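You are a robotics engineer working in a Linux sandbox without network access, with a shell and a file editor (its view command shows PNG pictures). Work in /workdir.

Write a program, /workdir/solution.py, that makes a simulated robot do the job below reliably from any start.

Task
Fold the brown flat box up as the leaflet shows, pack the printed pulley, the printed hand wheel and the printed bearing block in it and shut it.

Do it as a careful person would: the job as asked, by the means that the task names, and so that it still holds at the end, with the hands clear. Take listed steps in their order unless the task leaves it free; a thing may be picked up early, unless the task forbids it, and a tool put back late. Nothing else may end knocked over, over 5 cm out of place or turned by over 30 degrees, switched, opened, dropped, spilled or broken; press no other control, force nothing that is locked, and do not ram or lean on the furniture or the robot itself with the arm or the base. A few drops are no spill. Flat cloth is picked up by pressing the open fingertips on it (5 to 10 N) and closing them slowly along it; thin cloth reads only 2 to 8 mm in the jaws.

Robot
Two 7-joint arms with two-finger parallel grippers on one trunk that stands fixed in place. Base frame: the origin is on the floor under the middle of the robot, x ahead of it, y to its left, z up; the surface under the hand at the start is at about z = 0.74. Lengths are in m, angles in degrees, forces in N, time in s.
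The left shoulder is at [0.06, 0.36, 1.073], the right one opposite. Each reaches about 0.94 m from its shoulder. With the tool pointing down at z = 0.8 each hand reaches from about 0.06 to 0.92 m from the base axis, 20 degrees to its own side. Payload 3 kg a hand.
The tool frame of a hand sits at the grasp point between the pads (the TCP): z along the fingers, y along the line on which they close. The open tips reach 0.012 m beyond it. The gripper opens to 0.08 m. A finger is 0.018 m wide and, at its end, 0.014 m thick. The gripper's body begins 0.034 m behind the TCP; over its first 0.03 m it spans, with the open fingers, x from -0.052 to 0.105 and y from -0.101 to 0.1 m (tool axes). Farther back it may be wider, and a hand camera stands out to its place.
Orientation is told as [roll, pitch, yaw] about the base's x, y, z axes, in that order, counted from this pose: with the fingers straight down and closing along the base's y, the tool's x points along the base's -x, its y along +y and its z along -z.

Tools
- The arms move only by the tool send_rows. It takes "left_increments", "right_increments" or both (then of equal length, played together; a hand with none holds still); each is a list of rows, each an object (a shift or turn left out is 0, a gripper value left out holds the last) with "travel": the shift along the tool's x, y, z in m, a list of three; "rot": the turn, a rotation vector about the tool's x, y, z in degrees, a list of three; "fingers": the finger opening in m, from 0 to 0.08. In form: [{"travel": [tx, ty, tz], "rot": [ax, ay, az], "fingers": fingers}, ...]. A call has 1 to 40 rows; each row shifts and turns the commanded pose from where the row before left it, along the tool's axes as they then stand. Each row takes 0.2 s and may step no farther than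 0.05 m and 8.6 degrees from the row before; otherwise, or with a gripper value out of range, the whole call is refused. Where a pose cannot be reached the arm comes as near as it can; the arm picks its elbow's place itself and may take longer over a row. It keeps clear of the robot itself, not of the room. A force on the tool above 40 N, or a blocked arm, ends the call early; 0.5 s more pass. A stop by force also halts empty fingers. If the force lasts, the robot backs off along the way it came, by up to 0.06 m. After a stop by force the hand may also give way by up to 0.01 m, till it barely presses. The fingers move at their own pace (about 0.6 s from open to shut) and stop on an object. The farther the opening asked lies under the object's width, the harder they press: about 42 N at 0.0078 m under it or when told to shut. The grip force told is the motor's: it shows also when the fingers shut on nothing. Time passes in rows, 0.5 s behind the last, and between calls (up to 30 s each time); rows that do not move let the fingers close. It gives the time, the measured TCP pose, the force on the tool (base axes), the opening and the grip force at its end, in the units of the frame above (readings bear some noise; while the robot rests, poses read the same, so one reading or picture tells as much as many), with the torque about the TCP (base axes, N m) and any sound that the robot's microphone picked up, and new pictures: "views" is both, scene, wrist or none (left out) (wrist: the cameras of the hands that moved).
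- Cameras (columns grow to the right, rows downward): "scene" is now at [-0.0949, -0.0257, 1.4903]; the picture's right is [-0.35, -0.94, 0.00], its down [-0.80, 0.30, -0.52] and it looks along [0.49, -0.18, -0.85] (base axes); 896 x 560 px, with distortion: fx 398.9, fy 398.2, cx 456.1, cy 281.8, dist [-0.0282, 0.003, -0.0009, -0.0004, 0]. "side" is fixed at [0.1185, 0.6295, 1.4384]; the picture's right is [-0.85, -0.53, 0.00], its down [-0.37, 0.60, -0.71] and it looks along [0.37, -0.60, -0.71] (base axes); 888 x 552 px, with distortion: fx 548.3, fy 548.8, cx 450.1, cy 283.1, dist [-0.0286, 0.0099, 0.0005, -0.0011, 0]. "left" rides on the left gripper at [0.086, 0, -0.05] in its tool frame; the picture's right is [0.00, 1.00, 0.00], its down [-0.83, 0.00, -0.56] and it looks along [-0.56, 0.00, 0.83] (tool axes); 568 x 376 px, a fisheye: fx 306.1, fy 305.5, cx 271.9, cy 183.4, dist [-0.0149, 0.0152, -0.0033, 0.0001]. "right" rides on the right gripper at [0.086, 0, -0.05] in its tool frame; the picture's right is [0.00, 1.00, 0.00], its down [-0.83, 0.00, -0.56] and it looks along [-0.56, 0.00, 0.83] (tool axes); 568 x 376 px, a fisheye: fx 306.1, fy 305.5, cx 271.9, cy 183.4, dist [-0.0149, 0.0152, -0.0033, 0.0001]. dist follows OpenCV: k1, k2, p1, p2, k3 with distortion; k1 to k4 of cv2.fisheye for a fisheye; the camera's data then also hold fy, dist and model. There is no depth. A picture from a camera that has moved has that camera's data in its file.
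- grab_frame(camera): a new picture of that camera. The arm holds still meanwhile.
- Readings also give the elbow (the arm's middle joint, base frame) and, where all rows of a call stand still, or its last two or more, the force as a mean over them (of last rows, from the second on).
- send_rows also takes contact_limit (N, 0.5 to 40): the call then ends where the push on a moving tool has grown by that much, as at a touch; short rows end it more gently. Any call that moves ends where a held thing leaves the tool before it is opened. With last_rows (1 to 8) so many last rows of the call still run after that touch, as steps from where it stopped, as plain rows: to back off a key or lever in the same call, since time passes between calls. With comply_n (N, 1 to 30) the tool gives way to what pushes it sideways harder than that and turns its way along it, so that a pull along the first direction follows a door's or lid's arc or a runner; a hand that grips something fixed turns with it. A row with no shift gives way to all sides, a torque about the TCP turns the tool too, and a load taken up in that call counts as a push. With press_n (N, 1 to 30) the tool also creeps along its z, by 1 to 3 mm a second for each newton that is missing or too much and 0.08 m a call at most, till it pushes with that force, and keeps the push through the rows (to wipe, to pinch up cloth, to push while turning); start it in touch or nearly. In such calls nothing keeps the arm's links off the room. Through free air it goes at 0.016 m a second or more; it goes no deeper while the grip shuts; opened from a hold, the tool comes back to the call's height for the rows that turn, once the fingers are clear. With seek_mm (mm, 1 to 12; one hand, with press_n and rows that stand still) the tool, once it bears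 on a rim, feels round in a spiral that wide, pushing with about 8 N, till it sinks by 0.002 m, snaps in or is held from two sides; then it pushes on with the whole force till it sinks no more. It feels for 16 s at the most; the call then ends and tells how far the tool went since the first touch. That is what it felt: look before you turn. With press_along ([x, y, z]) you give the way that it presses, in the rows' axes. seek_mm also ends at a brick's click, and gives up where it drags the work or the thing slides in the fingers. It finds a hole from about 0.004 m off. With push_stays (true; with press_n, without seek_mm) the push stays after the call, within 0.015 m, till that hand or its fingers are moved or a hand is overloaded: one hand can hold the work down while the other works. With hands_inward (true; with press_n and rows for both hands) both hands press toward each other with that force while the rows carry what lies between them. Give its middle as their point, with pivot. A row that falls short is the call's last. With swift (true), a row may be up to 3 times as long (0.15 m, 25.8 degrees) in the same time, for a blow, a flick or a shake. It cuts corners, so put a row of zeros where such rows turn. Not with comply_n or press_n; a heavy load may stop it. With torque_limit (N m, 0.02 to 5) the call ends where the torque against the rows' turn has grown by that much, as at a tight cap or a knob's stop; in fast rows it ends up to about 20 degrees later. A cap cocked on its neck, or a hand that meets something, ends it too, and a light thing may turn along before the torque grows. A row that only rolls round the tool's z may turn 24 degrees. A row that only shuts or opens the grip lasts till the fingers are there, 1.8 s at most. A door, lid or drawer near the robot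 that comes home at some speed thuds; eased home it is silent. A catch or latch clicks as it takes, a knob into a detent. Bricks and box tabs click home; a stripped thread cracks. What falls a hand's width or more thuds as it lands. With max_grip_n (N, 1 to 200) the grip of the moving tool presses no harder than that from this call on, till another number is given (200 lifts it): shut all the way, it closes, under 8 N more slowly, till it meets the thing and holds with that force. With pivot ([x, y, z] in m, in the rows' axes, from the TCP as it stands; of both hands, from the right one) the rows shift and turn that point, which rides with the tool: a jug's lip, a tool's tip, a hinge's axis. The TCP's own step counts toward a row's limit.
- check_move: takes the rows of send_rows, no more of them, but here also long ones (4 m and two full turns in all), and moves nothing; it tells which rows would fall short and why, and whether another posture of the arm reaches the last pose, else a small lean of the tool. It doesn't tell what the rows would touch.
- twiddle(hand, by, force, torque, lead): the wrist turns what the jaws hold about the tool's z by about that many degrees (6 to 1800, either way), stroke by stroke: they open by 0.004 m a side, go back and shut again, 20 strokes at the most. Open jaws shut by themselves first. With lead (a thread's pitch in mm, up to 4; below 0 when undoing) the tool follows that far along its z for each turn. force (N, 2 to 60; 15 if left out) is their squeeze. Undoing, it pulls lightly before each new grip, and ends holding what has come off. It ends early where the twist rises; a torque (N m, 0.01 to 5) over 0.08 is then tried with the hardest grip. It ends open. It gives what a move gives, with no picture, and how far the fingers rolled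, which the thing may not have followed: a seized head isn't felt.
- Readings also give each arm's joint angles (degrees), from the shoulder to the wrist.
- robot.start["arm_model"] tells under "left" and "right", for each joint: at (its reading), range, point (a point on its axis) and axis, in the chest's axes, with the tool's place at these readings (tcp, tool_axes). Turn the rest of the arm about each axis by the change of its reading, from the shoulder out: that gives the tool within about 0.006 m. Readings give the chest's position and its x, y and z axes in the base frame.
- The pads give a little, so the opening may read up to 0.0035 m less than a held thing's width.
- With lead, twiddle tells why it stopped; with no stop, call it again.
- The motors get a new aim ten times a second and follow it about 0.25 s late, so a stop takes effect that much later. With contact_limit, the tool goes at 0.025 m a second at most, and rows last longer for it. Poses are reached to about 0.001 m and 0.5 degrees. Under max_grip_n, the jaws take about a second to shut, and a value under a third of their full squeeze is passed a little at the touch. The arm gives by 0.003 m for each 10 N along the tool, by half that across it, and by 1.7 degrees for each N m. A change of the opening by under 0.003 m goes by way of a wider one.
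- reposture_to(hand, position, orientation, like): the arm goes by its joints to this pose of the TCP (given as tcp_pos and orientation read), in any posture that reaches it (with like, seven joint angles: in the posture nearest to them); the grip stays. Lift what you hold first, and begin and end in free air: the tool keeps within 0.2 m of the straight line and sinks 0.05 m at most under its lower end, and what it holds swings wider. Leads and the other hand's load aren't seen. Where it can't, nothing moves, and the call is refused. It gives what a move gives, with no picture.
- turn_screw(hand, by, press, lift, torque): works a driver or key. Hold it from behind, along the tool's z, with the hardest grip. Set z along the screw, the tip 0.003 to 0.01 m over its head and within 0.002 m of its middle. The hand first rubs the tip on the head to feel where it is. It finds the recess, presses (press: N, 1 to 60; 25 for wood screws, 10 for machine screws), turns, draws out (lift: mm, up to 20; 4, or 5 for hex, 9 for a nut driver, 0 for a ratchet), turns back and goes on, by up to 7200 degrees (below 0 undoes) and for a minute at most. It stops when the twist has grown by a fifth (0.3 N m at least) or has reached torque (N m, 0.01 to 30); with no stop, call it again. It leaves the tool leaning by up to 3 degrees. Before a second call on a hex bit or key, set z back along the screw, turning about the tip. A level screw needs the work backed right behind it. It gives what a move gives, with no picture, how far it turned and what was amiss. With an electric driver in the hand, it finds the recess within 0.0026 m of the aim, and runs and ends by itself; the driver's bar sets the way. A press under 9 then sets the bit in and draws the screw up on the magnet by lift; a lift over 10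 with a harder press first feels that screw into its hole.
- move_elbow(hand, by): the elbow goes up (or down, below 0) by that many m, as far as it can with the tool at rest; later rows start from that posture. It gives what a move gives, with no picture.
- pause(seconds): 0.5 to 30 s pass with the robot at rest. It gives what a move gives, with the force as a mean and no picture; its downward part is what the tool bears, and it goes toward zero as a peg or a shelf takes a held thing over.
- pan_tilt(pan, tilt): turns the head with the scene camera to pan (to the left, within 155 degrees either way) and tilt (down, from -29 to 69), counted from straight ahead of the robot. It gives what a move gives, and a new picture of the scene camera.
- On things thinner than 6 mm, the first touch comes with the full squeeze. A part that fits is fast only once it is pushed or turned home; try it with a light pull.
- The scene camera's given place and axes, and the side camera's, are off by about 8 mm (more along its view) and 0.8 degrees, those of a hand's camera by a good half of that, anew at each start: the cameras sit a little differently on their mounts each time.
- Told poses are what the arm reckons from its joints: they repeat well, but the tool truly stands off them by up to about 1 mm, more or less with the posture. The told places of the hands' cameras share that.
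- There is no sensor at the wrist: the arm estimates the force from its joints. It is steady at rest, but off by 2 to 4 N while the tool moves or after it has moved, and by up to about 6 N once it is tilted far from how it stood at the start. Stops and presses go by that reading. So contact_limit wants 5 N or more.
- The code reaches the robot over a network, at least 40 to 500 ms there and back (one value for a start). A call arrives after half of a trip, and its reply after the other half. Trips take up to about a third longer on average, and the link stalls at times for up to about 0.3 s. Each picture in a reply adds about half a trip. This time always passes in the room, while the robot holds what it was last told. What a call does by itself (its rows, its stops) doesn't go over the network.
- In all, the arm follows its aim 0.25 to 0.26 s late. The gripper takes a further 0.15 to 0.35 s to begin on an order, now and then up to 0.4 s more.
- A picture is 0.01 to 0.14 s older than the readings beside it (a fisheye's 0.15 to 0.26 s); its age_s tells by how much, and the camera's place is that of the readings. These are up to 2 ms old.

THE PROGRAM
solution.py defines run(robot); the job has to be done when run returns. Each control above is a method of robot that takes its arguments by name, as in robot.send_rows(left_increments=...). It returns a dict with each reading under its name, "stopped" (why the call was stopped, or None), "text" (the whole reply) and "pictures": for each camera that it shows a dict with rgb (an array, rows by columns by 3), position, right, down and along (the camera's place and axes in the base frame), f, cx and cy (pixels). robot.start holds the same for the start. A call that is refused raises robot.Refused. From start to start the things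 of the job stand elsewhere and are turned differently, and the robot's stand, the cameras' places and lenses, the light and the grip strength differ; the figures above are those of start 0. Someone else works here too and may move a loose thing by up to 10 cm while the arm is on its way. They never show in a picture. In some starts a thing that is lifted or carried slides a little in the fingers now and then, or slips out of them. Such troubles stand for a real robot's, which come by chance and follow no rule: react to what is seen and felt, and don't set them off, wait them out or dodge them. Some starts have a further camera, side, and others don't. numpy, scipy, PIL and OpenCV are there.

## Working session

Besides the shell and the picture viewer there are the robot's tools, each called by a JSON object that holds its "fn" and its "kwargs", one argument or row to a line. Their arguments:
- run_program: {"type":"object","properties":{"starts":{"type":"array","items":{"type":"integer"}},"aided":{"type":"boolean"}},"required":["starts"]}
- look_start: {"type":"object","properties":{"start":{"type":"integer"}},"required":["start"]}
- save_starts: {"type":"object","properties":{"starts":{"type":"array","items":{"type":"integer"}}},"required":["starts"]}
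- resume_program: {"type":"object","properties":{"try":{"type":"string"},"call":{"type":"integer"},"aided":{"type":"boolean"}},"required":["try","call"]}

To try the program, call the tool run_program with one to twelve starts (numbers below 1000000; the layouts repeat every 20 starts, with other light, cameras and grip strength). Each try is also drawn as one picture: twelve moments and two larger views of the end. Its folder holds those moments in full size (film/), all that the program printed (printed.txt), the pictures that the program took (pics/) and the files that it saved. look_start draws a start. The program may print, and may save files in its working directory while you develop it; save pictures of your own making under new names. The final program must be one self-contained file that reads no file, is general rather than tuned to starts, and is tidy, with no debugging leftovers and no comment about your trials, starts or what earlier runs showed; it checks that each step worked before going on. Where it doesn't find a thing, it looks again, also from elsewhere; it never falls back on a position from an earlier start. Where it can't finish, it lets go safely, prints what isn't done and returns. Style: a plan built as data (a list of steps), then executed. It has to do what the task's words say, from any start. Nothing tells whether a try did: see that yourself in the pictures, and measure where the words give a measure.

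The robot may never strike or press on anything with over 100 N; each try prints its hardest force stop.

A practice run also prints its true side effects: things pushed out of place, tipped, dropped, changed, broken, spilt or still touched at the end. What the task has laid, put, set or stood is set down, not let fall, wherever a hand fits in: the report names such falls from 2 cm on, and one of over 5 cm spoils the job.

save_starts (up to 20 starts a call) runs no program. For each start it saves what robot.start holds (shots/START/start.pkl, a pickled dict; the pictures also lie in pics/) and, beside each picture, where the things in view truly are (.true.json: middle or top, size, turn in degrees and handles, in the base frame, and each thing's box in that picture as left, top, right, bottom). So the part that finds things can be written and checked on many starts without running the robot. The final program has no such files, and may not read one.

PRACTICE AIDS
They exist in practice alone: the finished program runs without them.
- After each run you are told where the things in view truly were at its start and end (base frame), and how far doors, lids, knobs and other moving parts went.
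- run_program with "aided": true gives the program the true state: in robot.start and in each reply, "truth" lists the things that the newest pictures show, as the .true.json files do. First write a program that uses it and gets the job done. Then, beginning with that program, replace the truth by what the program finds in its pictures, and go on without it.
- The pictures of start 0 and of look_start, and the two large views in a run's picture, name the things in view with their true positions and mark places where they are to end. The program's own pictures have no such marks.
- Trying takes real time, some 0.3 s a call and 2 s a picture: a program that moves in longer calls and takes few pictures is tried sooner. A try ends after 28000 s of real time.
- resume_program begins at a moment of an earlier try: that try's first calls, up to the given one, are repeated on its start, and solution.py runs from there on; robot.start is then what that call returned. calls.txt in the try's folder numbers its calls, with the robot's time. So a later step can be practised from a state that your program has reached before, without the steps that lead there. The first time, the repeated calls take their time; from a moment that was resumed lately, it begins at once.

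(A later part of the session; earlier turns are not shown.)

```bash
cd /workdir; sed -n 1,420p dev/steps.py
```

```text
# ---------------------------------------------------------------- the hands, in the box's frame

CLEAR = 0.13                # finger ends at this height pass over the walls
REST = {'left': pose(0.55, 0.5, 0.96, -90), 'right': pose(0.55, -0.3, 0.96, 90)}
POSTURE = {'left': [-55, 1, 39, 133, 0, 46, -106], 'right': [-12, -1, 19, 136, 0, 45, -83]}
AWAY = {'left': 1, 'right': -1}
OTHER = {'left': 'right', 'right': 'left'}


class Panel:
    """A flat panel as one finger works on it: `crease` is the point of its crease in line with the finger."""

    def __init__(self, crease, outward, length, yaw, face=FINGER_Y):
        self.crease, self.outward = np.array(crease, float), np.array(outward, float)
        self.length, self.yaw, self.face = length, yaw, face

    def finger(self, out, up, lean=(0, 0)):
        """The hand with its foremost lower edge so far out from the crease and so high."""
        p = pose(*(self.crease + self.outward * (out + self.face)), up, self.yaw, lean)
        return raised(p, corner_drop(p))


class Hands:
    """Moves and touches that the steps are made of."""

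    def __init__(self, robot):
        self.robot, self.arms, self.box, self.gripper = robot, Arms(robot), Frame(0, 0, 0), None

    def at(self, hand):
        return self.box.into(self.arms.aim[hand])

    def reached(self, hand):
        return self.box.into(self.arms.measured(hand))

    def lag(self, hand):
        return (self.reached(hand) - self.at(hand))[:3]

    def felt(self, hand):
        force = self.arms.force(hand)
        return np.r_[force[:2] @ turn2(self.box.yaw), force[2]]

    def go(self, step=0.04, turn=8.0, options=None, **ways):
        """Moves hands along poses; tells whether a touch that was asked for ended the move.

        A jolt, or a thing that leaves the jaws, stops both hands; they take up their work again slowly, after a jolt only once."""
        ways, options, jolts = {hand: [self.box.out(p) for p in poses] for hand, poses in ways.items()}, options or {}, 0
        for _ in range(4):
            stopped = self.arms.move(ways, step, turn, **options)
            if 'out of reach' in self.arms.last['text']:
                raise Trouble('a pose is out of reach')
            if not stopped or self.arms.touched():
                return bool(stopped)
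            jolts += 'left the tool' not in stopped
            if jolts > 1:
                break
            undone, step = self.arms.undone, min(step, 0.008)
            for hand in set(HANDS) - set(ways):
                self.arms.move({hand: undone[hand]}, 0.004)
            ways = {hand: undone[hand] for hand in ways}
        raise Trouble(f'a move was cut short: {stopped}')

    def over(self, hand, goal, height=CLEAR):
        """The way up, across and down to a pose."""
        now, top = self.at(hand), max(height, goal[2])
        return [changed(now, z=max(now[2], top)), changed(goal, z=top), goal]

    def easy_yaw(self, hand, yaw):
        """Of a yaw and its opposite, the one nearer to the middle of the wrist's range, as the arm stands."""
        middle = self.at(hand)[3] - AWAY[hand] * (self.arms.joints(hand)[6] + 45)
        return middle + (yaw - middle + 90) % 180 - 90

    def rest(self, *hands):
        """Takes hands up and out of the way, and their arms back to the usual posture."""
        ways = {hand: [changed(self.at(hand), z=max(CLEAR, self.at(hand)[2])), self.box.into(REST[hand])]
                for hand in hands if np.abs(self.arms.aim[hand] - REST[hand]).max() > 1e-6}
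        if ways:
            self.go(**ways)
        self.gripper = None
        for hand in ways:
            if np.abs(self.arms.joints(hand) - POSTURE[hand]).max() > 12 or np.abs(self.lag(hand)).max() > 0.003:
                self.arms.reposture(hand, REST[hand], POSTURE[hand])

    def let_go(self):
        """Sets down what a hand carries, opens what grips, and draws both hands up."""
        for hand in HANDS:
            self.arms.settle(hand)
            gripping = hand == self.gripper and self.arms.width(hand) - self.at(hand)[6] > 0.0012
            if gripping and self.arms.width(hand) > 0.03:
                self.arms.move({hand: [self.box.out(changed(self.at(hand), z=0.01))]}, contact_limit=7)
            if gripping:
                self.arms.move({hand: [changed(self.arms.aim[hand], jaws=min(0.08, self.arms.width(hand) + 0.045))]},
                               max_grip_n=200)
        self.arms.move({hand: [raised(self.arms.aim[hand], np.clip(0.2 - self.at(hand)[2], 0.01, 0.13))] for hand in HANDS}, step=0.015)

    def loaded(self, hand, p, force):
        """Where to aim so that the hand stands at p while this force acts on it."""
        R = turn2(self.box.yaw)
        give = self.arms.give(hand, np.r_[R @ force[:2], force[2]])
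        return p - np.r_[give[:2] @ R, give[2], 0, 0, 0, 0]

    def pin(self, hand, spot, drag=(0, 0), newtons=26, level=CARD, hover=0.002):
        """Presses the card on the table and keeps on pressing; drags on it against the other hand's push."""
        want = np.r_[-np.array(drag, float), newtons]
        self.arms.settle(hand)
        self.go(**{hand: [changed(spot, z=level + corner_drop(spot) + hover)]}, step=0.02)
        idle, touch = self.felt(hand), changed(spot, z=level + 0.5 * corner_drop(spot))
        way = [touch, self.loaded(hand, touch, 0.8 * want)]
        for _ in range(4):
            self.go(**{hand: way}, step=0.004)
            lack = want - (self.felt(hand) - idle)
            if np.abs(lack).max() < 3:
                return
            way = [self.loaded(hand, way[-1], np.clip(lack, -9, 9))]
        if abs(lack[2]) > 7:
            raise Trouble('the card could not be held down')

    def feel_floor(self, hand, panel):
        """A height just clear of the table, from a light touch on the flat panel."""
        spot = panel.finger(panel.length - 0.012, 0)
        self.go(**{hand: [changed(spot, z=self.at(hand)[2]), changed(spot, z=CARD + 0.003)]}, step=0.015)
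        self.arms.settle(hand)
        for depth in (0.0015, 0.003, 0.0045):
            self.go(**{hand: [changed(spot, z=CARD - depth)]}, step=0.0015)
            top = self.reached(hand)[2]
            if top - (CARD - depth) > 0.0012:
                self.go(**{hand: [changed(spot, z=0.008)]})
                return top - CARD + 0.0009
        raise Trouble('no card under the fingers')

    def feel_rim(self, hand, panel, floor):
        """Comes down beside a panel and in until it touches; tells how far out its rim is."""
        outside = panel.length + 0.005
        self.go(**{hand: [panel.finger(outside, np.clip(self.at(hand)[2], 0.008, 0.04)), panel.finger(outside, floor + 0.0015)]},
                step=0.015)
        self.arms.settle(hand)
        self.go(**{hand: [panel.finger(outside, floor)]}, step=0.001)
        idle = self.felt(hand)
        for out in panel.length - np.arange(0, 0.0121, 0.002):
            self.go(**{hand: [panel.finger(out, floor)]}, step=0.0015)
            lag = self.lag(hand)[:2] @ panel.outward
            if lag / 0.0004 + (self.felt(hand) - idle)[:2] @ panel.outward > 5.5:
                return out + lag
        raise Trouble('the rim of a panel was not felt')

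    def bears(self, hand, panel):
        """Whether a panel holds the hand back from moving inward."""
        return (self.lag(hand) / 0.0004 + self.felt(hand))[:2] @ panel.outward > 3

    def lift_panel(self, hand, panel, floor, top=34, bite=11, hold=0):
        """Lifts a flat panel by friction on its rim, so that it keeps a small angle; tells how far off its rim lay."""
        for lower in (0, 0.0002, 0.0003, 0.0003, 0.0004, 0.0004):
            shift = self.feel_rim(hand, panel, floor - lower) - panel.length
            way = []
            for a in np.linspace(0, top, 7):
                p = panel.finger(shift + panel.length * cosd(a), floor - lower + panel.length * sind(a))
                way.append(self.loaded(hand, p, np.r_[panel.outward * bite, -0.25 * bite * (a > 0)]))
            self.go(**{hand: way}, step=0.0025)
            held = self.bears(hand, panel)
            if held and hold:
                self.arms.pause(hold)
            self.go(**{hand: [panel.finger(panel.length + 0.008, panel.length * sind(top))]}, step=0.015)
            if held:
                return shift
        raise Trouble('a panel could not be lifted')

    def sweep_panel(self, hand, panel, floor, top, reach, lean=(0, 0), start=10, hold=6, firmly=False):
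        """Pushes a lifted panel over and holds it there until the crease has set; `firmly` presses it to its stop."""
        L = panel.length
        shift = self.feel_rim(hand, panel, floor) - L * cosd(start) if start < 20 else 0
        if abs(shift) > 0.008:
            raise Trouble('a panel is not where it was')
        way = []
        for a in np.linspace(start, top, int((top - start) / 10) + 2):
            if a < 90:
                out, up = L * cosd(a) + CARD / 2 * sind(a), np.clip(L * sind(a) - 0.008, floor + 0.001, reach)
                if start >= 20:
                    up = min(up, np.interp(a, [55, 88], [0.012, reach]))
                force = np.r_[panel.outward * np.interp(a, [20, 60], [10, 6]), np.interp(a, [20, 70], [-2, 0])]
            else:
                out, up = reach * cosd(a) + CARD / 2 * sind(a), CARD / 2 + reach * sind(a) - CARD / 2 * cosd(a)
                out -= firmly * np.interp(a, [100, top], [0, 0.005])
                force = 0.2 / reach * np.r_[panel.outward * sind(a), -cosd(a)]
            p = panel.finger(shift + out, up, np.array(lean) * np.interp(out, [0.01, 0.035], [1, 0]))
            way.append((a, self.loaded(hand, p, force)))
        self.go(**{hand: [p for a, p in way]}, step=0.007)
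        for _ in range(4 * firmly):
            if self.lag(hand)[2] < 0.005:
                self.go(**{hand: [raised(self.at(hand), -0.0025)]}, step=0.0025)
        self.arms.pause(hold)
        self.go(**{hand: [way[-1][1]]}, step=0.003)
        self.go(**{hand: [p for a, p in way[::-1] if a >= 70] + [panel.finger(L + 0.008, reach + 0.005)]}, step=0.015)

    def start_panel(self, hand, panel, top, reach, lean=(0, 0), hold=2):
        """Folds a panel that lies flat."""
        self.go(**{hand: [panel.finger(panel.length + 0.006, 0.04)]})
        floor = self.feel_floor(hand, panel)
        self.lift_panel(hand, panel, floor)
        self.sweep_panel(hand, panel, floor, top, reach, lean, hold=hold)

    def finish_panel(self, hand, panel, top, reach, lean, **how):
        """Folds on a panel that stands up a little."""
        self.go(**{hand: [panel.finger(panel.length + 0.008, 0.04), panel.finger(panel.length + 0.008, 0.01)]})
        self.sweep_panel(hand, panel, 0.004, top, reach, lean, start=25, **how)


# ---------------------------------------------------------------- looking

HEAD_AIMS = ((8, 52), (25, 45), (-15, 52))
VIEW_HEIGHT, VIEW_LEAN, VIEW_REACH, VIEW_LIMIT = 0.18, 22, 0.68, (0.8, 0.32)


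class Eyes(Hands):
    """Keeps the box's place and the angles of its panels up to date."""

    def __init__(self, robot):
        super().__init__(robot)
        self.angles, self.mounts = {}, {camera: np.zeros(6) for camera in MOUNT_SPREAD}
        self.scene, self.table, self.head, self.lost = None, None, None, False

    def picture(self, camera):
        around = (0.5, 0.1)
        if camera != 'scene':
            around = self.arms.aim[camera][:2]
            self.arms.pause(0.5)
        return Picture(camera, self.robot.grab_frame(camera=camera)['pictures'][camera], self.mounts, around)

    def view(self, target, yaw=0):
        """A picture from the right hand's camera, looking down on a place on the table from as near as it reaches."""
        ahead = turn2(yaw) @ (1, 0)
        tips = np.minimum(target + 0.027 * ahead, VIEW_LIMIT)
        wrist = tips + 0.11 * ahead - SHOULDER['right']
        back = wrist * min(0, VIEW_REACH / np.linalg.norm(wrist) - 1)
        goal = pose(*(tips + 0.45 * back), TABLE_Z + VIEW_HEIGHT, yaw, VIEW_LEAN * ahead + 110 * back, 0.08)
        self.go(right=self.over('right', self.box.into(goal)))
        return self.picture('right')

    def expect_unmoved(self):
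        """Raises if card or a part shows where the last look had bare table."""
        scene = self.picture('scene')
        fresh = np.max([scene.card()] + [6 * scene.shade(part) for part in PARTS.values()], axis=0) * self.scene.bare()
        if cv2.morphologyEx(fresh, cv2.MORPH_OPEN, np.ones((2, 2), np.uint8)).sum() > 80:
            raise Trouble('something on the table has been moved')

    def approach(self, **goals):
        """Brings hands over their work, and makes sure that all still lies as it did."""
        self.go(**{hand: self.over(hand, goal) for hand, goal in goals.items()})
        self.expect_unmoved()

    def scan(self, near, reach, turn, shapes, calibrate=False):
        """Finds the box with the scene camera, which turns elsewhere if it must."""
        self.rest(*HANDS)
        for aim in sorted(HEAD_AIMS, key=lambda aim: aim != self.head):
            if aim != self.head:
                self.head = aim
                self.arms.take(self.robot.pan_tilt(pan=aim[0], tilt=aim[1]))
            self.scene = self.picture('scene')
            box, shape = search_box(self.scene, near, reach, turn, self.angles, shapes)
            box, _, _ = fit_box([self.scene], box, {**self.angles, **shape}, dict.fromkeys(shape, 12), calibrate, (0.03, 0.02, 0.012, 0.006))
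            box, angles, share = recognise([self.scene], box, self.angles, shapes)
            if share > 0.5:
                return box, angles
        raise Trouble('the box was not found')

    def survey(self):
        """Finds the flat box, and corrects the cameras' mounts by its outline."""
        box, _ = self.scan(Frame(0.55, 0.1, 0), 0.5, 180, [{}], calibrate=True)
        box.yaw = wrap(box.yaw)
        pictures = [self.scene] + [self.view(box.point((0, 0.04)), yaw) for yaw in (180, 90, 0)]
        self.rest('right')
        self.expect_unmoved()
        self.box, _, share = fit_box(pictures, box, {}, {}, True)
        if share < 0.5:
            raise Trouble('the pictures of the box do not agree')
        self.table = Table(self.scene, self.box, {})

    def found(self):
        return self.table is not None

    def look(self, shapes=({},), at=0.0):
        """Looks at the box anew. `shapes` are the angles that the last step may have left, the likeliest first.

        The hand's camera takes a closer look at this place along the box, unless that is None."""
        reach, turn = (0.3, 60) if self.lost else (0.15, 25)
        self.lost = True
        box, angles = self.scan(self.box, reach, turn, shapes)
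        if at is not None:
            pictures = [self.scene, self.view(box.point((0, at)))]
            self.rest('right')
            self.expect_unmoved()
            box, angles, share = recognise(pictures, box, self.angles, shapes)
            if share < 0.5:
                raise Trouble('the pictures of the box do not agree')
        self.box, self.angles, self.lost = box, angles, False
        self.table = Table(self.scene, box, angles)

    def stands(self, name, usual, least):
        """Looks whether a panel stays folded up by at least this angle."""
        self.look([{name: a} for a in sorted(range(0, 111, 10), key=lambda a: abs(a - usual))],
                  at=np.mean(PANELS[name][3], axis=0)[1])
        return self.angles[name] >= least


# ---------------------------------------------------------------- the steps

# Where the box is best laid for a stretch of the work, between which bounds and up to which turn the arms can do that
# work, and which rectangles (x, y to x, y in the box's frame) want free table.
Stage = namedtuple('Stage', 'best low high turn room')
STAGES = {'side': Stage((0.46, 0.12), (0.36, 0.02), (0.5, 0.28), 7, [(-0.075, -0.15, 0.24, 0.2), (-0.075, -0.2, 0.09, 0.31)]),
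          'ears': Stage((0.46, 0.12), (0.39, 0.06), (0.5, 0.24), 7, [(-0.075, -0.15, 0.17, 0.31), (-0.075, -0.2, 0.09, 0.31)]),
          'wings': Stage((0.47, -0.07), (0.36, -0.09), (0.49, 0.0), 7, [(-0.075, 0.15, 0.23, 0.36), (-0.075, -0.13, 0.11, 0.15)]),
          'lid': Stage((0.47, -0.07), (0.44, -0.09), (0.49, 0.0), 2.5, [(-0.075, -0.19, 0.14, 0.4)])}
LID_REACH = FLAP_Y - END_Y
GRIP_Z = 0.01
FRONT_ROOM = (-0.022, -0.245), (0.024, -0.1)
FLOOR_HOLD = pose(-0.035, 0.048, 0.03, -90, (12, 8))
LID_HOLD = pose(-0.018, 0.205, 0.03, 90, (-18, -8))


class Job(Eyes):
    def __init__(self, robot):
        super().__init__(robot)
        self.stage, self.goals, self.curled = None, [], False

    def place_for(self, stage):
        """The place with the most room, also between the front wall and the parts that still lie about."""
        best, low, high, _, room = STAGES[stage]
        room = [Grid(r[:2], r[2:], 0.005).xy for r in room]
        about = [place.xy for name, place in self.table.parts.items() if not self.holds(name)]

        def cost(xy):
            lack = sum(1 - ROOM.read(self.table.top, xy + points).mean() for points in room)
            return 30 * lack + 10 * crowding(np.reshape(about, (-1, 2)) - xy).sum() + np.linalg.norm(xy - best)

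        return Frame(*min(Grid(low, np.add(high, 0.001), 0.01).xy.reshape(-1, 2), key=cost), 0)

    def lies_at(self, goal, stage, slack=1):
        return (np.linalg.norm(self.box.xy - goal.xy) < 0.02 * slack
                and abs(wrap(self.box.yaw - goal.yaw)) < STAGES[stage].turn * slack)

    def keep_in_place(self):
        """Slides the box back if it has strayed, unless the lid leans over it."""
        if self.lost:
            raise Trouble('the place of the box is not known')
        if self.goals and not self.lies_at(self.goals[-1], self.stage, 2) and self.opening() > 120:
            self.slide(self.stage)
            self.look()

    def slide(self, stage):
        """Takes the box by its near side and slides it to its place, turning it where it is farthest from its neighbours."""
        goal, angle = self.place_for(stage), self.angles['near side']
        self.stage, self.goals = stage, self.goals * (stage == self.stage) + [goal]
        if self.lies_at(goal, stage):
            return
        turning = min(self.box.xy[0], goal.xy[0]), max(self.box.xy[1], goal.xy[1])
        way = [(*self.box.xy, self.box.yaw), (*turning, self.box.yaw), (*turning, goal.yaw), (*goal.xy, goal.yaw)]
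        self.make_way(np.vstack([rim[0, :, :2] for a, b in zip(way, way[1:]) for place in np.linspace(a, b, 20)
                                 for rim in folded(Frame(*place), self.angles).values()]))
        grip = pose(-SIDE_X - 0.032 * cosd(angle), -0.03, CARD / 2 + 0.032 * sind(angle), 90, (angle - 90, 0), 0.035)
        above = grip + np.array([-0.05 * cosd(angle), 0, 0.05, 0, 0, 0, 0])
        self.approach(right=above)
        self.go(right=[grip], step=0.02)
        self.grip_card('right', changed(grip, jaws=0))
        self.go(right=[self.box.into(Frame(*place).out(changed(grip, jaws=0))) for place in way[1:]], step=0.012, turn=3)
        self.box = goal
        self.go(right=[grip])
        self.go(right=[above])

    def in_place(self, stage):
        """Whether the box lies where a new look would have it, or where a second look has sent it."""
        self.look()
        return any(self.lies_at(goal, stage) for goal in [self.place_for(stage)] + self.goals[1:] * (stage == self.stage))

    def make_way(self, points):
        """Sets aside the parts that lie at these points of the table, where the box or a hand is to go."""
        for name in PARTS:
            if name in self.table.parts and not self.holds(name) and self.table.gap(points, name) < -0.004:
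                self.carry(name, self.spot_aside(name, points), 0)
                self.look(at=None)
                if name in self.table.parts and self.table.gap(points, name) < -0.004:
                    raise Trouble(f'the {name} still lies in the way')

    def keep_free(self, low, high):
        """Makes way for a hand in a rectangle of the box's frame."""
        self.make_way(self.box.point(Grid(np.minimum(low, high), np.maximum(low, high), 0.004).xy.reshape(-1, 2)))

    def grip_card(self, hand, grip, thickness=CARD):
        self.gripper = hand
        self.go(**{hand: [grip]}, step=0.004)
        if not -0.002 < self.arms.width(hand) - thickness < 0.003:
            raise Trouble('the jaws did not close on the card as they should')

    def fold_side(self, where):
        sx, hand = ACROSS[where], {'near': 'right', 'far': 'left'}[where]
        s, holder = AWAY[hand], OTHER[hand]
        hold = pose(-sx * 0.025, -s * 0.045, 0.03, 0, (-sx * 12, -s * 18))
        middle, end = (Panel((sx * SIDE_X, s * y), (sx, 0), SIDE_L, -s * 90) for y in (0.018, 0.066))
        self.keep_free((sx * 0.13, -0.09), (sx * 0.195, 0.09))
        self.approach(**{holder: hold, hand: changed(middle.finger(SIDE_L + 0.006, 0.1), y=s * 0.05)})
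        self.pin(holder, hold, (sx * 4, 0))
        if self.angles.get(where + ' side', 0) < 25:
            self.start_panel(hand, middle, 66, 0.036)
        self.finish_panel(hand, end, 140, 0.041, (0, s * 11), hold=9, firmly=True)

    def fold_ear(self, where, end):
        """Takes an ear in the jaws and turns it about its crease."""
        sx, sy, side, top = ACROSS[where], ALONG[end], self.angles[where + ' side'], 152
        hand = 'left' if (where, end) == ('far', 'back') else 'right'
        hold = pose(0, -0.17, 0.03, 90, jaws=0.07) if hand == 'left' else pose(0.055, 0.295, 0.03, -90, (15, 12))
        up, out = np.array([sx * cosd(side), 0, sind(side)]), np.array([sx * sind(side), 0, -cosd(side)])
        root = np.array([sx * SIDE_X, sy * SIDE_Y, CARD / 2]) + 0.03 * up
        self.go(**{OTHER[hand]: self.over(OTHER[hand], hold),
                   hand: self.over(hand, pose(*root[:2], CLEAR, self.at(hand)[3], jaws=0.03))})
        first = self.easy_yaw(hand, 90 + sx * sy * top / 2) - sx * sy * top / 2

        def grip(a, jaws, lift=0.0):
            p = root + 0.045 * (np.array([0, sy * cosd(a), 0]) - out * sind(a)) + lift * up
            return pose(*p, first + sx * sy * a, (sx * (90 - side), 0), jaws)
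```

```bash
cd /workdir; sed -n 420,839p dev/steps.py
```

```text
        start = max(0, self.angles.get(f'{where} {end} ear', 0))
        self.approach(**{hand: grip(start, 0.03, 0.05)})
        self.pin(OTHER[hand], hold, newtons=24)
        self.arms.settle(hand)
        self.go(**{hand: [grip(start, 0.03)]}, step=0.02)
        self.grip_card(hand, grip(start, 0.001))
        self.go(**{hand: [grip(a, 0.001) for a in np.linspace(start, top, 20)[1:]]}, turn=8.2)
        self.arms.pause(5)
        self.go(**{hand: [grip(a, 0.001) for a in np.linspace(top, 92, 9)[1:]]})
        self.go(**{hand: [grip(92, 0.025)]})
        self.go(**{hand: [grip(92, 0.025, 0.055)]}, step=0.02)

    def raise_front(self):
        front = Panel((0, -END_Y), (0, -1), FRONT_L, 0)
        self.keep_free(*FRONT_ROOM)
        self.approach(left=FLOOR_HOLD, right=front.finger(FRONT_L - 0.012, 0.06))
        self.pin('left', FLOOR_HOLD, (0, -3))
        floor = self.feel_floor('right', front)
        shift = self.lift_panel('right', front, floor, top=28, hold=3)
        self.go(right=[front.finger(FRONT_L + 0.005, 0.01), front.finger(FRONT_L + 0.005, floor + 0.0015)], step=0.015)
        self.arms.settle('right')
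        self.go(right=[front.finger(FRONT_L + 0.004, floor), pusher(0, floor, shift)], step=0.0015)
        self.go(right=[pusher(a, floor, shift) for a in (5, 10, 15, 20, 25, 30, 40, 50, 60, 70, 80, 90)], step=0.005)
        self.arms.pause(4)
        self.go(right=[pusher(a, floor, shift) for a in (75, 60, 45, 35)] + [front.finger(FRONT_L + 0.005, 0.07)], step=0.015)

    def roll_front(self):
        """Rolls the front wall's inner half over the ears and down to the floor, and presses its tabs into their slots."""
        self.keep_free(*FRONT_ROOM)
        if self.front_doubled():
            self.approach(right=roller(-0.0695, 0.08, 0, 0.04))
        else:
            self.curl_front()
            self.double_front()
        self.latch_front()

    def curl_front(self):
        """Folds the wall's top over. It presses the ears down, which stands the sides upright; easing off lets them slip under it."""
        start, hook = min(30, self.angles['front'] - 15), roller(-0.165, 0.068, 40, 0.05)
        self.approach(left=FLOOR_HOLD, right=hook if self.curled else changed(pusher(start, jaws=0.024), y=-0.235))
        self.pin('left', FLOOR_HOLD, (0, -3))
        self.arms.settle('right')
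        if self.curled:
            way = [(-0.058, 0.068, 40, 0.05)]
        else:
            self.go(right=[pusher(a, jaws=0.024) for a in np.linspace(start, 100, 8)], step=0.006)
            way = [(-0.077, 0.074, 28, 0.036), (-0.07, 0.068, 40, 0.046)]
        self.curled = True
        for spot in way + [(-0.079, 0.062, 42, 0.024), (-0.079, 0.05, 40, 0.023), (-0.079, 0.056, 40, 0.023), (-0.078, 0.048, 36, 0.023)]:
            self.go(right=[roller(*spot)], step=0.005)

    def double_front(self):
        """Wipes the inner wall down and pinches it to the outer one; the arm helps the jaws by pulling against the held lid."""
        hold = pose(0, 0.2, 0.03, -90, (15, 0))
        self.go(left=self.over('left', hold))
        self.pin('left', hold, (0, 3), 28)
        for spot in ((-0.0625, 0.047, 25, 0.036), (-0.06, 0.038, 12, 0.036), (-0.0586, 0.026, 0, 0.036), (-0.0635, 0.0135, 0, 0.031)):
            if self.lag('right')[2] > 0.009:
                raise Trouble('the inner wall sits on the ears')
            self.go(right=[roller(*spot)], step=0.004)
        self.gripper = 'right'
        self.go(right=[roller(-0.071, 0.0145, 0, 0.023), roller(-0.078, 0.0145, 0, 0.016), roller(-0.0895, 0.0145)], step=0.002)
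        for pull in (0.004, 0.008, 0.012, 0.015):
            if self.arms.width('right') > 0.0105:
                self.go(right=[roller(-0.0895 - pull, 0.015)], step=0.002)
                self.arms.pause(2)
        self.go(right=[roller(-0.0895, 0.0145)], step=0.004)
        self.rest('left')

    def latch_front(self):
        """With the doubled wall between the jaws, presses on it with the palm until the tabs click; then with the finger ends."""
        pinch, top, clicks = roller(-0.0895, 0.0145), pose(0, -0.088, 0.1, 90), self.arms.clicks
        if self.at('right')[2] > 0.03:
            self.go(right=[changed(pinch, jaws=0.04)], step=0.02)
        self.grip_card('right', pinch, 3 * CARD)
        self.go(right=[pinch], options={'max_grip_n': 6})
        for z in (0.002, -0.001, -0.003, -0.005, -0.006):
            if self.arms.clicks < clicks + 2 and self.felt('right')[2] < 29:
                self.go(right=[changed(pinch, z=z)], step=0.002)
                self.arms.pause(2)
        self.go(right=[changed(pinch, z=0.007)], step=0.004)
        self.go(right=[changed(pinch, z=0.007, jaws=0.05)], options={'max_grip_n': 200})
        self.go(right=[changed(pinch, z=0.1, jaws=0.05), top, changed(top, z=0.06)], step=0.02)
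        self.go(right=[changed(top, z=0.044)], step=0.002)
        self.arms.pause(3)
        self.go(right=[changed(top, z=0.07)], step=0.01)

    def front_raised(self):
        self.look([{'front': f, 'top': t} for t in (0, 25, 50) for f in range(60, -1, -10)], at=-0.12)
        return self.angles['front'] > 22

    def front_locked(self):
        self.look([{'front': f, 'top': 90, 'inner': 90} for f in (90, 80, 70)]
                  + [{'front': f, 'top': t, 'inner': i} for t, i in ((50, 0), (25, 0), (0, 0), (50, 40)) for f in range(90, -1, -10)], at=-0.07)
        return self.front_doubled() and self.arms.clicks >= 2

    def front_doubled(self):
        return self.angles['front'] > 82 and self.angles['top'] + self.angles.get('inner', 0) > 145

    def raise_back(self):
        """Tips the box forward until the other hand can take the flat flap, sets it down and swings the back wall upright."""
        hold, start = pose(0, -0.087, 0.08, 90, (0, -20)), self.angles.get('back', 0) + 0.8 * self.angles.get('lid', 0) - 1
        tipped = 16 - 0.6 * start

        def grip(a, jaws=0.0, up=0.02, tip=0.0):
            return flap_grip(a, np.clip(91 - tip - a, 0, 67), jaws, up, tip)

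        def holder(tip, drag):
            shift = np.r_[0, (turn2(tip) - np.eye(2)) @ (CARD, WALL + CARD), 0, 0, 0, 0]
            return self.loaded('right', pinned + shift, np.array([0, -drag - 23 * sind(tip), 0]))

        self.approach(right=hold, left=grip(start, 0.06, 0.07, tipped))
        self.pin('right', hold, (0, 0), 23, WALL + 0.002, 0.003)
        pinned = self.at('right')
        self.go(right=[holder(tip, -2) for tip in np.linspace(0, tipped, 5)], step=0.0015)
        self.go(left=[grip(start, 0.06, tip=tipped)], step=0.012)
        self.grip_card('left', grip(start, tip=tipped))
        way = np.linspace((start, tipped, -2), (22, 0, 5), 20)
        self.go(left=[grip(a, tip=tip) for a, tip, _ in way], right=[holder(tip, drag) for _, tip, drag in way])
        self.swing_back(grip, 22, 95, 36)

    def swing_back(self, grip, start, top, rest):
        """Swings the back wall up by the flap, holds it there while its crease sets, and eases it back before letting go."""
        for end in np.linspace(start, top, 5)[1:]:
            self.go(left=[grip(end - a) for a in (12, 6, 0)], step=0.015)
            if self.felt('right')[2] < 10 or self.reached('right')[2] < WALL:
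                self.go(left=[grip(a) for a in np.linspace(end, start, 10)], step=0.015)
                raise Trouble('the box has slipped from under the hand')
        self.arms.pause(8)
        self.go(left=[grip(a) for a in np.linspace(top, rest, 6)[1:]], step=0.025)
        self.go(left=[grip(rest, 0.036)])
        self.go(left=[grip(rest, 0.036, 0.065)])

    def leans(self, least, most):
        """Looks whether the back wall, with the lid in line, stays between these angles."""
        self.look([{'back': b, 'lid': 0} for b in range(0, 61, 4)], at=0.18)
        return least < self.angles['back'] + 0.8 * self.angles['lid'] < most

    def holds(self, name, gap=-0.02):
        """Whether a part lies in the box, this far from its walls."""
        place = self.table.parts.get(name)
        return bool(place) and (np.abs(self.box.local(place.point(outline_of(PARTS[name])))) < (0.085 - gap, 0.084 - gap)).all()

    def locate(self, name):
        """A part's place: from the scene camera or else from the hand's, which looks round the box for it."""
        if name in self.table.parts:
            return self.table.parts[name]
        for spot in ((0, 0), (0.12, -0.25), (-0.06, -0.25), (0.2, 0), (0, 0.25)):
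            target = self.box.point(spot)
            place = find_part(self.view(target), PARTS[name], Grid(target - 0.25, target + 0.25, 0.002))
            if place:
                return place
        raise Trouble(f'the {name} was not found')

    def grip_for(self, name, place):
        """A grip across a part with room for the fingers; close to the shoulder the wrist leans away from it."""
        part, inside = PARTS[name], np.abs(self.box.local(place.xy)).max() < SIDE_X
        jaws = min(0.08, part.width + (0.014 if inside else 0.028))
        fingers = np.array([(x, s * (jaws / 2 + y)) for x in (-FINGER_X, 0, FINGER_X) for y in np.linspace(0, FINGER_Y, 3) for s in (-1, 1)])
        card = np.vstack([rim[0] for rim in folded(self.box, self.angles).values()])
        walls = card[card[:, 2] > TABLE_Z + 0.008, :2]

        def merit(yaw):
            points = Frame(*place.xy, self.box.yaw + yaw).point(fingers)
            room = min(self.table.room(points, name), np.linalg.norm(points[:, None] - walls, axis=2).min(initial=1) - 0.004, 0.012)
            return room + 0.01 * ROOM.read(self.table.top, points).mean() - 0.00005 * abs(yaw)

        yaws = range(-60, 121, 15) if part.length == part.width else [(place.yaw - self.box.yaw + 60) % 180 - 60]
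        yaw, radial = max(yaws, key=merit), self.box.local(place.xy) - self.box.local(SHOULDER['right'])
        ahead = turn2(yaw) @ (1, 0)
        lean = np.interp(np.linalg.norm(radial), [0.28, 0.35], [13, 0]) * (ahead @ radial > 0)
        return pose(*self.box.local(place.xy), GRIP_Z + CARD * inside, yaw, lean * ahead, jaws)

    def spot_for(self, name):
        """A part's own place in the box, or the nearest one that is free for it and the fingers."""
        part = PARTS[name]
        points = np.vstack([outline_of(part), [(x, s * (part.width / 2 + 0.02)) for x in (-FINGER_X, FINGER_X) for s in (-1, 1)]])

        def merit(xy):
            room = min(self.table.room(self.box.point(xy + points), name), 0.08 - np.abs(xy + points).max(), 0.004)
            return room - 0.02 * np.linalg.norm(xy - part.place)

        return max(Grid((-0.05, -0.05), (0.051, 0.051), 0.004).xy.reshape(-1, 2), key=merit)

    def spot_aside(self, name, points):
        """The nearest spot on the table that is well clear of its edge, the other parts, these points and the folding."""
        around = 0.045 * CIRCLE
        spots = [xy for xy in Grid((0.3, -0.45), (0.76, 0.1), 0.01).xy.reshape(-1, 2)
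                 if 0.37 < np.linalg.norm(xy - SHOULDER['right']) < 0.72 and ROOM.read(self.table.top, xy + around).all()
                 and self.table.room(xy, name) > 0.055 and np.linalg.norm(points - xy, axis=1).min() > 0.05]
        if not spots:
            raise Trouble(f'there is no free spot for the {name}')
        return self.box.local(min(spots, key=lambda xy: np.linalg.norm(xy - self.table.parts[name].xy)
                                  + 10 * sum(crowding(place.local(xy)) for place in [self.box] + self.goals[-1:])))

    def pack(self, name):
        self.carry(name, self.spot_for(name), CARD)

    def carry(self, name, spot, level):
        """Picks a part up and sets it down at a spot of the box's frame."""
        part, place = PARTS[name], self.locate(name)
        for _ in range(4):
            grip = self.grip_for(name, place)
            self.go(right=self.over('right', changed(grip, z=0.062), 0.1))
            seen = find_part(self.picture('right'), part, Grid(place.xy - 0.15, place.xy + 0.15, 0.001))
            if not seen:
                raise Trouble(f'the {name} is gone from under the hand')
            moved, place = np.linalg.norm(seen.xy - place.xy), seen
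            if moved < 0.015:
                break
        else:
            raise Trouble(f'the {name} does not lie still')
        grip = self.grip_for(name, place)
        self.go(right=[changed(grip, z=0.062), changed(grip, z=0.032)], step=0.02)
        if self.go(right=[grip], step=0.005, options={'contact_limit': 8}):
            raise Trouble(f'the fingers met something beside the {name}')
        down = pose(*spot, GRIP_Z + level - 0.0005, 0, (np.hypot(*grip[4:6]), 0))
        self.gripper = 'right'
        across = np.linspace(changed(grip, jaws=0), down, 10)
        across[:, 2] = np.interp(np.abs(across[:, :2]).max(axis=1), [0.16, 0.22], [0.078, 0.045])
        for way, step in (([changed(grip, jaws=0)], 0.01), ([changed(grip, z=0.025, jaws=0)], 0.004), (across, 0.025), ([changed(down, z=0.036)], 0.02)):
            self.go(right=way, step=step)
            if abs(self.arms.width('right') - part.width) > 0.008:
                raise Trouble(f'the {name} is not in the jaws')
        self.go(right=[down], step=0.004, options={'contact_limit': 7})
        opened = changed(self.at('right'), jaws=self.arms.width('right') + 0.012)
        self.go(right=[opened])
        self.go(right=[changed(opened, z=0.09)], step=0.025)

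    def packed(self, *names):
        """Looks from above whether these parts lie in the box, clear of its walls."""
        self.look(at=None)
        above = self.view(self.box.xy)
        for name, part in PARTS.items():
            place = find_part(above, part, Grid(self.box.xy - 0.12, self.box.xy + 0.12, 0.001))
            if place and np.abs(self.box.local(place.xy)).max() < SIDE_X:
                self.table.parts[name] = place
        return all(self.holds(name, 0.005) for name in names)

    def repack(self):
        """Packs anew what has shifted against a wall or out of the box."""
        for _ in range(len(PARTS) + 1):
            if self.packed(*PARTS):
                return self.rest('right')
            self.pack(next(name for name in PARTS if not self.holds(name, 0.005)))
        raise Trouble('a part does not lie clear of the walls')

    def lay_lid(self):
        """Presses the lid back on the table, which has to bear it while its wings and its flap are folded."""
        r, over = LID_HOLD[1] - END_Y, CARD + corner_drop(LID_HOLD) + 0.002
        arc = [pose(LID_HOLD[0], *((END_Y, 0) + turn2(a) @ (r, over)), 90, LID_HOLD[4:6] + a * np.array([0.25, -0.1]))
               for a in np.linspace(self.angles['back'] + 12, 0, 8)]
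        self.approach(right=arc[0])
        self.go(right=arc, step=0.01)
        self.pin('right', LID_HOLD, newtons=14)
        self.arms.pause(8)
        self.go(right=arc[::-1], step=0.006)

    def fold_far_wing(self):
        wing = Panel((WING_X, 0.276), (1, 0), WING_L, -90)
        self.approach(right=LID_HOLD, left=changed(wing.finger(WING_L + 0.006, 0.1), y=0.33))
        self.pin('right', LID_HOLD, (5, 0))
        if self.angles.get('far wing', 0) < 25:
            self.start_panel('left', wing, 156, 0.034, (0, 14), hold=6)
        else:
            self.finish_panel('left', wing, 160, 0.034, (0, 14))

    def fold_near_wing(self):
        near, wide = pose(0.014, 0.285, 0.03, 0, (14, 18)), pose(0.03, 0.302, 0.03, 0, (14, 18))
        wing, flat = Panel((-WING_X, 0.212), (-1, 0), WING_L, 90), self.angles.get('near wing', 0) < 25
        self.approach(left=near if flat else wide, right=changed(wing.finger(WING_L + 0.006, 0.1), y=0.18))
        if flat:
            self.pin('left', near, (-5, 0))
            self.start_panel('right', wing, 68, 0.03)
            self.go(left=[changed(near, z=0.015), changed(wide, z=0.015)], step=0.015)
        self.pin('left', wide, (-3, 0), 28)
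        self.finish_panel('right', wing, 162, 0.035, (0, -18))

    def fold_flap(self):
        """Folds the flap only so far that it keeps some spring, with which it holds the lid shut."""
        hold = pose(0.025, 0.207, 0.03, 90, (0, -5))
        lifted, pushed = Panel((-0.028, FLAP_Y), (0, 1), FLAP_L, 0), Panel((0, FLAP_Y), (0, 1), FLAP_L, -90, FINGER_X)
        flat = self.angles.get('flap', 0) < 25
        start = (lifted if flat else pushed).finger(FLAP_L + 0.008, 0.06)
        self.approach(right=hold, left=start)
        self.pin('right', hold, (0, 4))
        if flat:
            floor = self.feel_floor('left', lifted)
            self.lift_panel('left', lifted, floor)
            self.go(left=[changed(start, y=start[1] + 0.02, z=0.1), pushed.finger(FLAP_L + 0.02, 0.1), pushed.finger(FLAP_L + 0.008, 0.03)])
            self.sweep_panel('left', pushed, floor + 0.001, 114, 0.032, (0, 20))
        else:
            self.finish_panel('left', pushed, 116, 0.032, (0, 20))

    def opening(self):
        return 180 - self.angles.get('back', 0) - self.angles.get('lid', 0)

    def shut(self):
        """Shuts the lid from as far open as it stands, with the box held down by its front wall."""
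        opening, hold = self.opening(), pose(0, -0.0845, 0.08, 90, (0, -35))

        def grip(a, jaws=0.0, up=0.022):
            return flap_grip(a, 90 - self.angles['flap'] - 0.72 * a, jaws, up)

        if opening > 168:
            self.repack()
        self.approach(right=hold if opening > 40 else changed(hold, y=-0.15),
                      left=grip(0, 0.036, 0.065) if opening > 168 else raised(leaner(FLAP_Y + 0.01, 0.06, 32), 0.07))
        if opening > 40:
            self.pin('right', hold, (0, 2), 23, WALL + 0.003, 0.003)
        if opening > 168:
            self.arms.settle('left')
            self.go(left=[grip(0, 0.036)], step=0.02)
            self.grip_card('left', grip(0))
            self.swing_back(grip, 0, 80, 16)
        if opening > 40 and self.angles['lid'] > 30:
            self.prop_back()
        else:
            self.lean_lid()
        self.tuck_flap()

    def lean_lid(self):
        """Pushes the lid from behind until the back wall stands and the lid leans over the box."""
        def swing(a, jaws):
            return leaner(END_Y + LID_REACH * cosd(a) - np.interp(a, [7, 30], [0.003, 0]),
                          LID_REACH * sind(a) - np.interp(a, [50, 90], [0.008, 0.03]), np.interp(a, [40, 90], [32, 42]), jaws)

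        behind = leaner(FLAP_Y + 0.032, 0.02, 32)
        self.go(left=[changed(behind, z=self.at('left')[2]), raised(behind, 0.015)])
        self.go(left=[behind] + [swing(a, 0) for a in (7, 12, 18, 24, 30, 36, 43, 50, 60)], step=0.012)
        self.go(left=[swing(60, jaws) for jaws in np.arange(0.01, 0.081, 0.01)] + [swing(a, 0.08) for a in (70, 80, 90)], step=0.012)
        self.go(left=[leaner(END_Y - r * cosd(a) + CARD / 2 * sind(a), WALL + r * sind(a) + CARD / 2 * cosd(a), 44, 0.08)
                      for a, r in ((80, 0.13), (70, 0.115), (60, 0.1), (50, 0.09), (45, 0.085))], step=0.008)
        self.go(left=[astride(40)], step=0.005)

    def prop_back(self):
        """Stands the back wall up under a lid that is creased already, and swings the other finger over the lid."""
        self.go(left=[propper(0.28, 0.07, -90), propper(0.22, 0.026, -90)])
        arc = [(END_Y + CARD / 2 + 0.038 * cosd(a), 0.038 * sind(a)) for a in (40, 55, 70, 86)]
        self.go(left=[propper(*spot, -90) for spot in arc], step=0.006)
        self.go(left=[propper(*arc[-1], turn) for turn in range(-80, 1, 10)] + [astride(40)], step=0.005, turn=4)

    def tuck_flap(self):
        """Lowers the lid while the other hand pushes the flap in behind the front wall."""
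        def lower(angles, newtons, **ways):
            self.go(left=[self.loaded('left', astride(a), np.array([0, 0.5, newtons])) for a in angles], **ways, step=0.003, turn=1.2)

        clear = changed(self.at('right'), z=0.061)
        self.go(right=[clear], step=0.004)
        self.go(right=[changed(clear, y=clear[1] - 0.015, z=0.068), changed(clear, y=-0.16, z=0.075), tucker(-0.15, 0.095)], step=0.015)
        self.arms.settle('right')
        lower((33, 26, 19), 3)
        self.go(right=[tucker(-0.118, 0.099)], step=0.01)
        self.go(right=[tucker(*spot) for spot in ((-0.112, 0.095), (-0.108, 0.086), (-0.104, 0.078), (-0.097, 0.071), (-0.088, 0.067), (-0.078, 0.065))],
                step=0.003)
        lower((16, 12), 5)
        lower((8,), 5, right=[tucker(-0.0805, 0.065), tucker(-0.083, 0.065)])
        self.go(right=[tucker(-0.135, 0.065)], step=0.01)
        lower((4, 0, -2), 6)
        self.arms.pause(6)
        self.go(left=[raised(self.at('left'), 0.012)], step=0.002)
        self.go(left=[raised(self.at('left'), 0.08)], step=0.015)

    def is_shut(self):
        self.look([{'back': 90, 'lid': a, 'flap': 90} for a in (90, 85, 80, 70, 60, 45, 30, 15)]
                  + [{'back': b, 'lid': a} for b in range(80, -1, -10) for a in (60, 45, 30, 15, 0)], at=None)
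        return self.angles['back'] > 80 and self.opening() < 4


def crowding(xy):
    """How far a part at these places in the box's frame reaches into the room that the folding needs."""
    x, y = np.moveaxis(xy, -1, 0)
    return np.maximum(0, y + np.interp(np.abs(x), [0.05, 0.07, 0.115, 0.135, 0.17, 0.2], [0.28, 0.24, 0.24, 0.18, 0.18, -1]))


def roller(y, z, lean=0, jaws=0.0):
    """The hand at the front wall, with the lower edge of its inner pad at y, z."""
    return pose(0, y - jaws / 2 * cosd(lean), z - jaws / 2 * sind(lean), 0, (0, -lean), jaws)


def pusher(a, floor=0.0, shift=0.0, jaws=0.0):
    """The hand under the front wall's rim while the wall rises to this angle."""
    r, lean = shift + np.interp(a, [0, 20, 45, 60, 100], [0.105, 0.101, 0.095, 0.092, 0.089]), np.interp(a, [30, 90], [0, 25])
    return roller(-END_Y - r * cosd(a) - FINGER_Y * cosd(lean), floor + r * sind(a) - FINGER_Y * sind(lean), lean, jaws)


def flap_grip(a, lean, jaws, up, tip=0.0):
    """The hand on the flap, so far up from its crease, with the lid raised by `a` and the box tipped over its front edge."""
    edge = np.array([-END_Y - CARD / 2, 0])
    crease = edge + turn2(tip) @ ((END_Y, CARD / 2) + turn2(a) @ (LID_REACH, 0) - edge)
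    return pose(0, *(crease + up * np.array([sind(lean), cosd(lean)])), 0, (0, lean), jaws)


def leaner(y, z, lean, jaws=0.0):
    """The hand behind the lid, with the lower outer edge of its foremost finger at y, z."""
    span = FINGER_Y + jaws / 2
    return pose(0, y + span * cosd(lean), z - span * sind(lean), 0, (0, lean), jaws)


def tucker(y, z):
    """The hand before the front wall, with the foremost edge of its shut fingers at y, z."""
    lean = 20
    return pose(0, y - FINGER_X * cosd(lean), z - FINGER_X * sind(lean), 90, (0, -lean))


def propper(y, z, turn):
    """The open hand behind the back wall, turned aside about its lower finger, whose foremost corner is at y, z."""
    p = pose(FINGER_X, y, z, turn, turn2(turn) @ (0, 44 + turn / 4) - (0, turn / 4.5), 0.08)
    return p - np.r_[axes_of(p) @ (-FINGER_X, 0.04, 0), 0, 0, 0, 0]


def astride(a):
    """The open hand with one finger behind the back wall and the other on the lid, which stands open by this angle.

    That finger slides back on the lid at first, so that the box does not creep forward."""
    r = np.interp(a, [-2, 8, 19, 40], [0.077, 0.067, 0.065, 0.072])
    y, z = END_Y - r * cosd(a) + CARD / 2 * sind(a), WALL + r * sind(a) + CARD / 2 * cosd(a)
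    lean = np.degrees(np.arccos((END_Y + CARD / 2 - y) / 0.08))
    return pose(0, y + 0.04 * cosd(lean), z - 0.04 * sind(lean), 0, (0, lean), 0.08)
```

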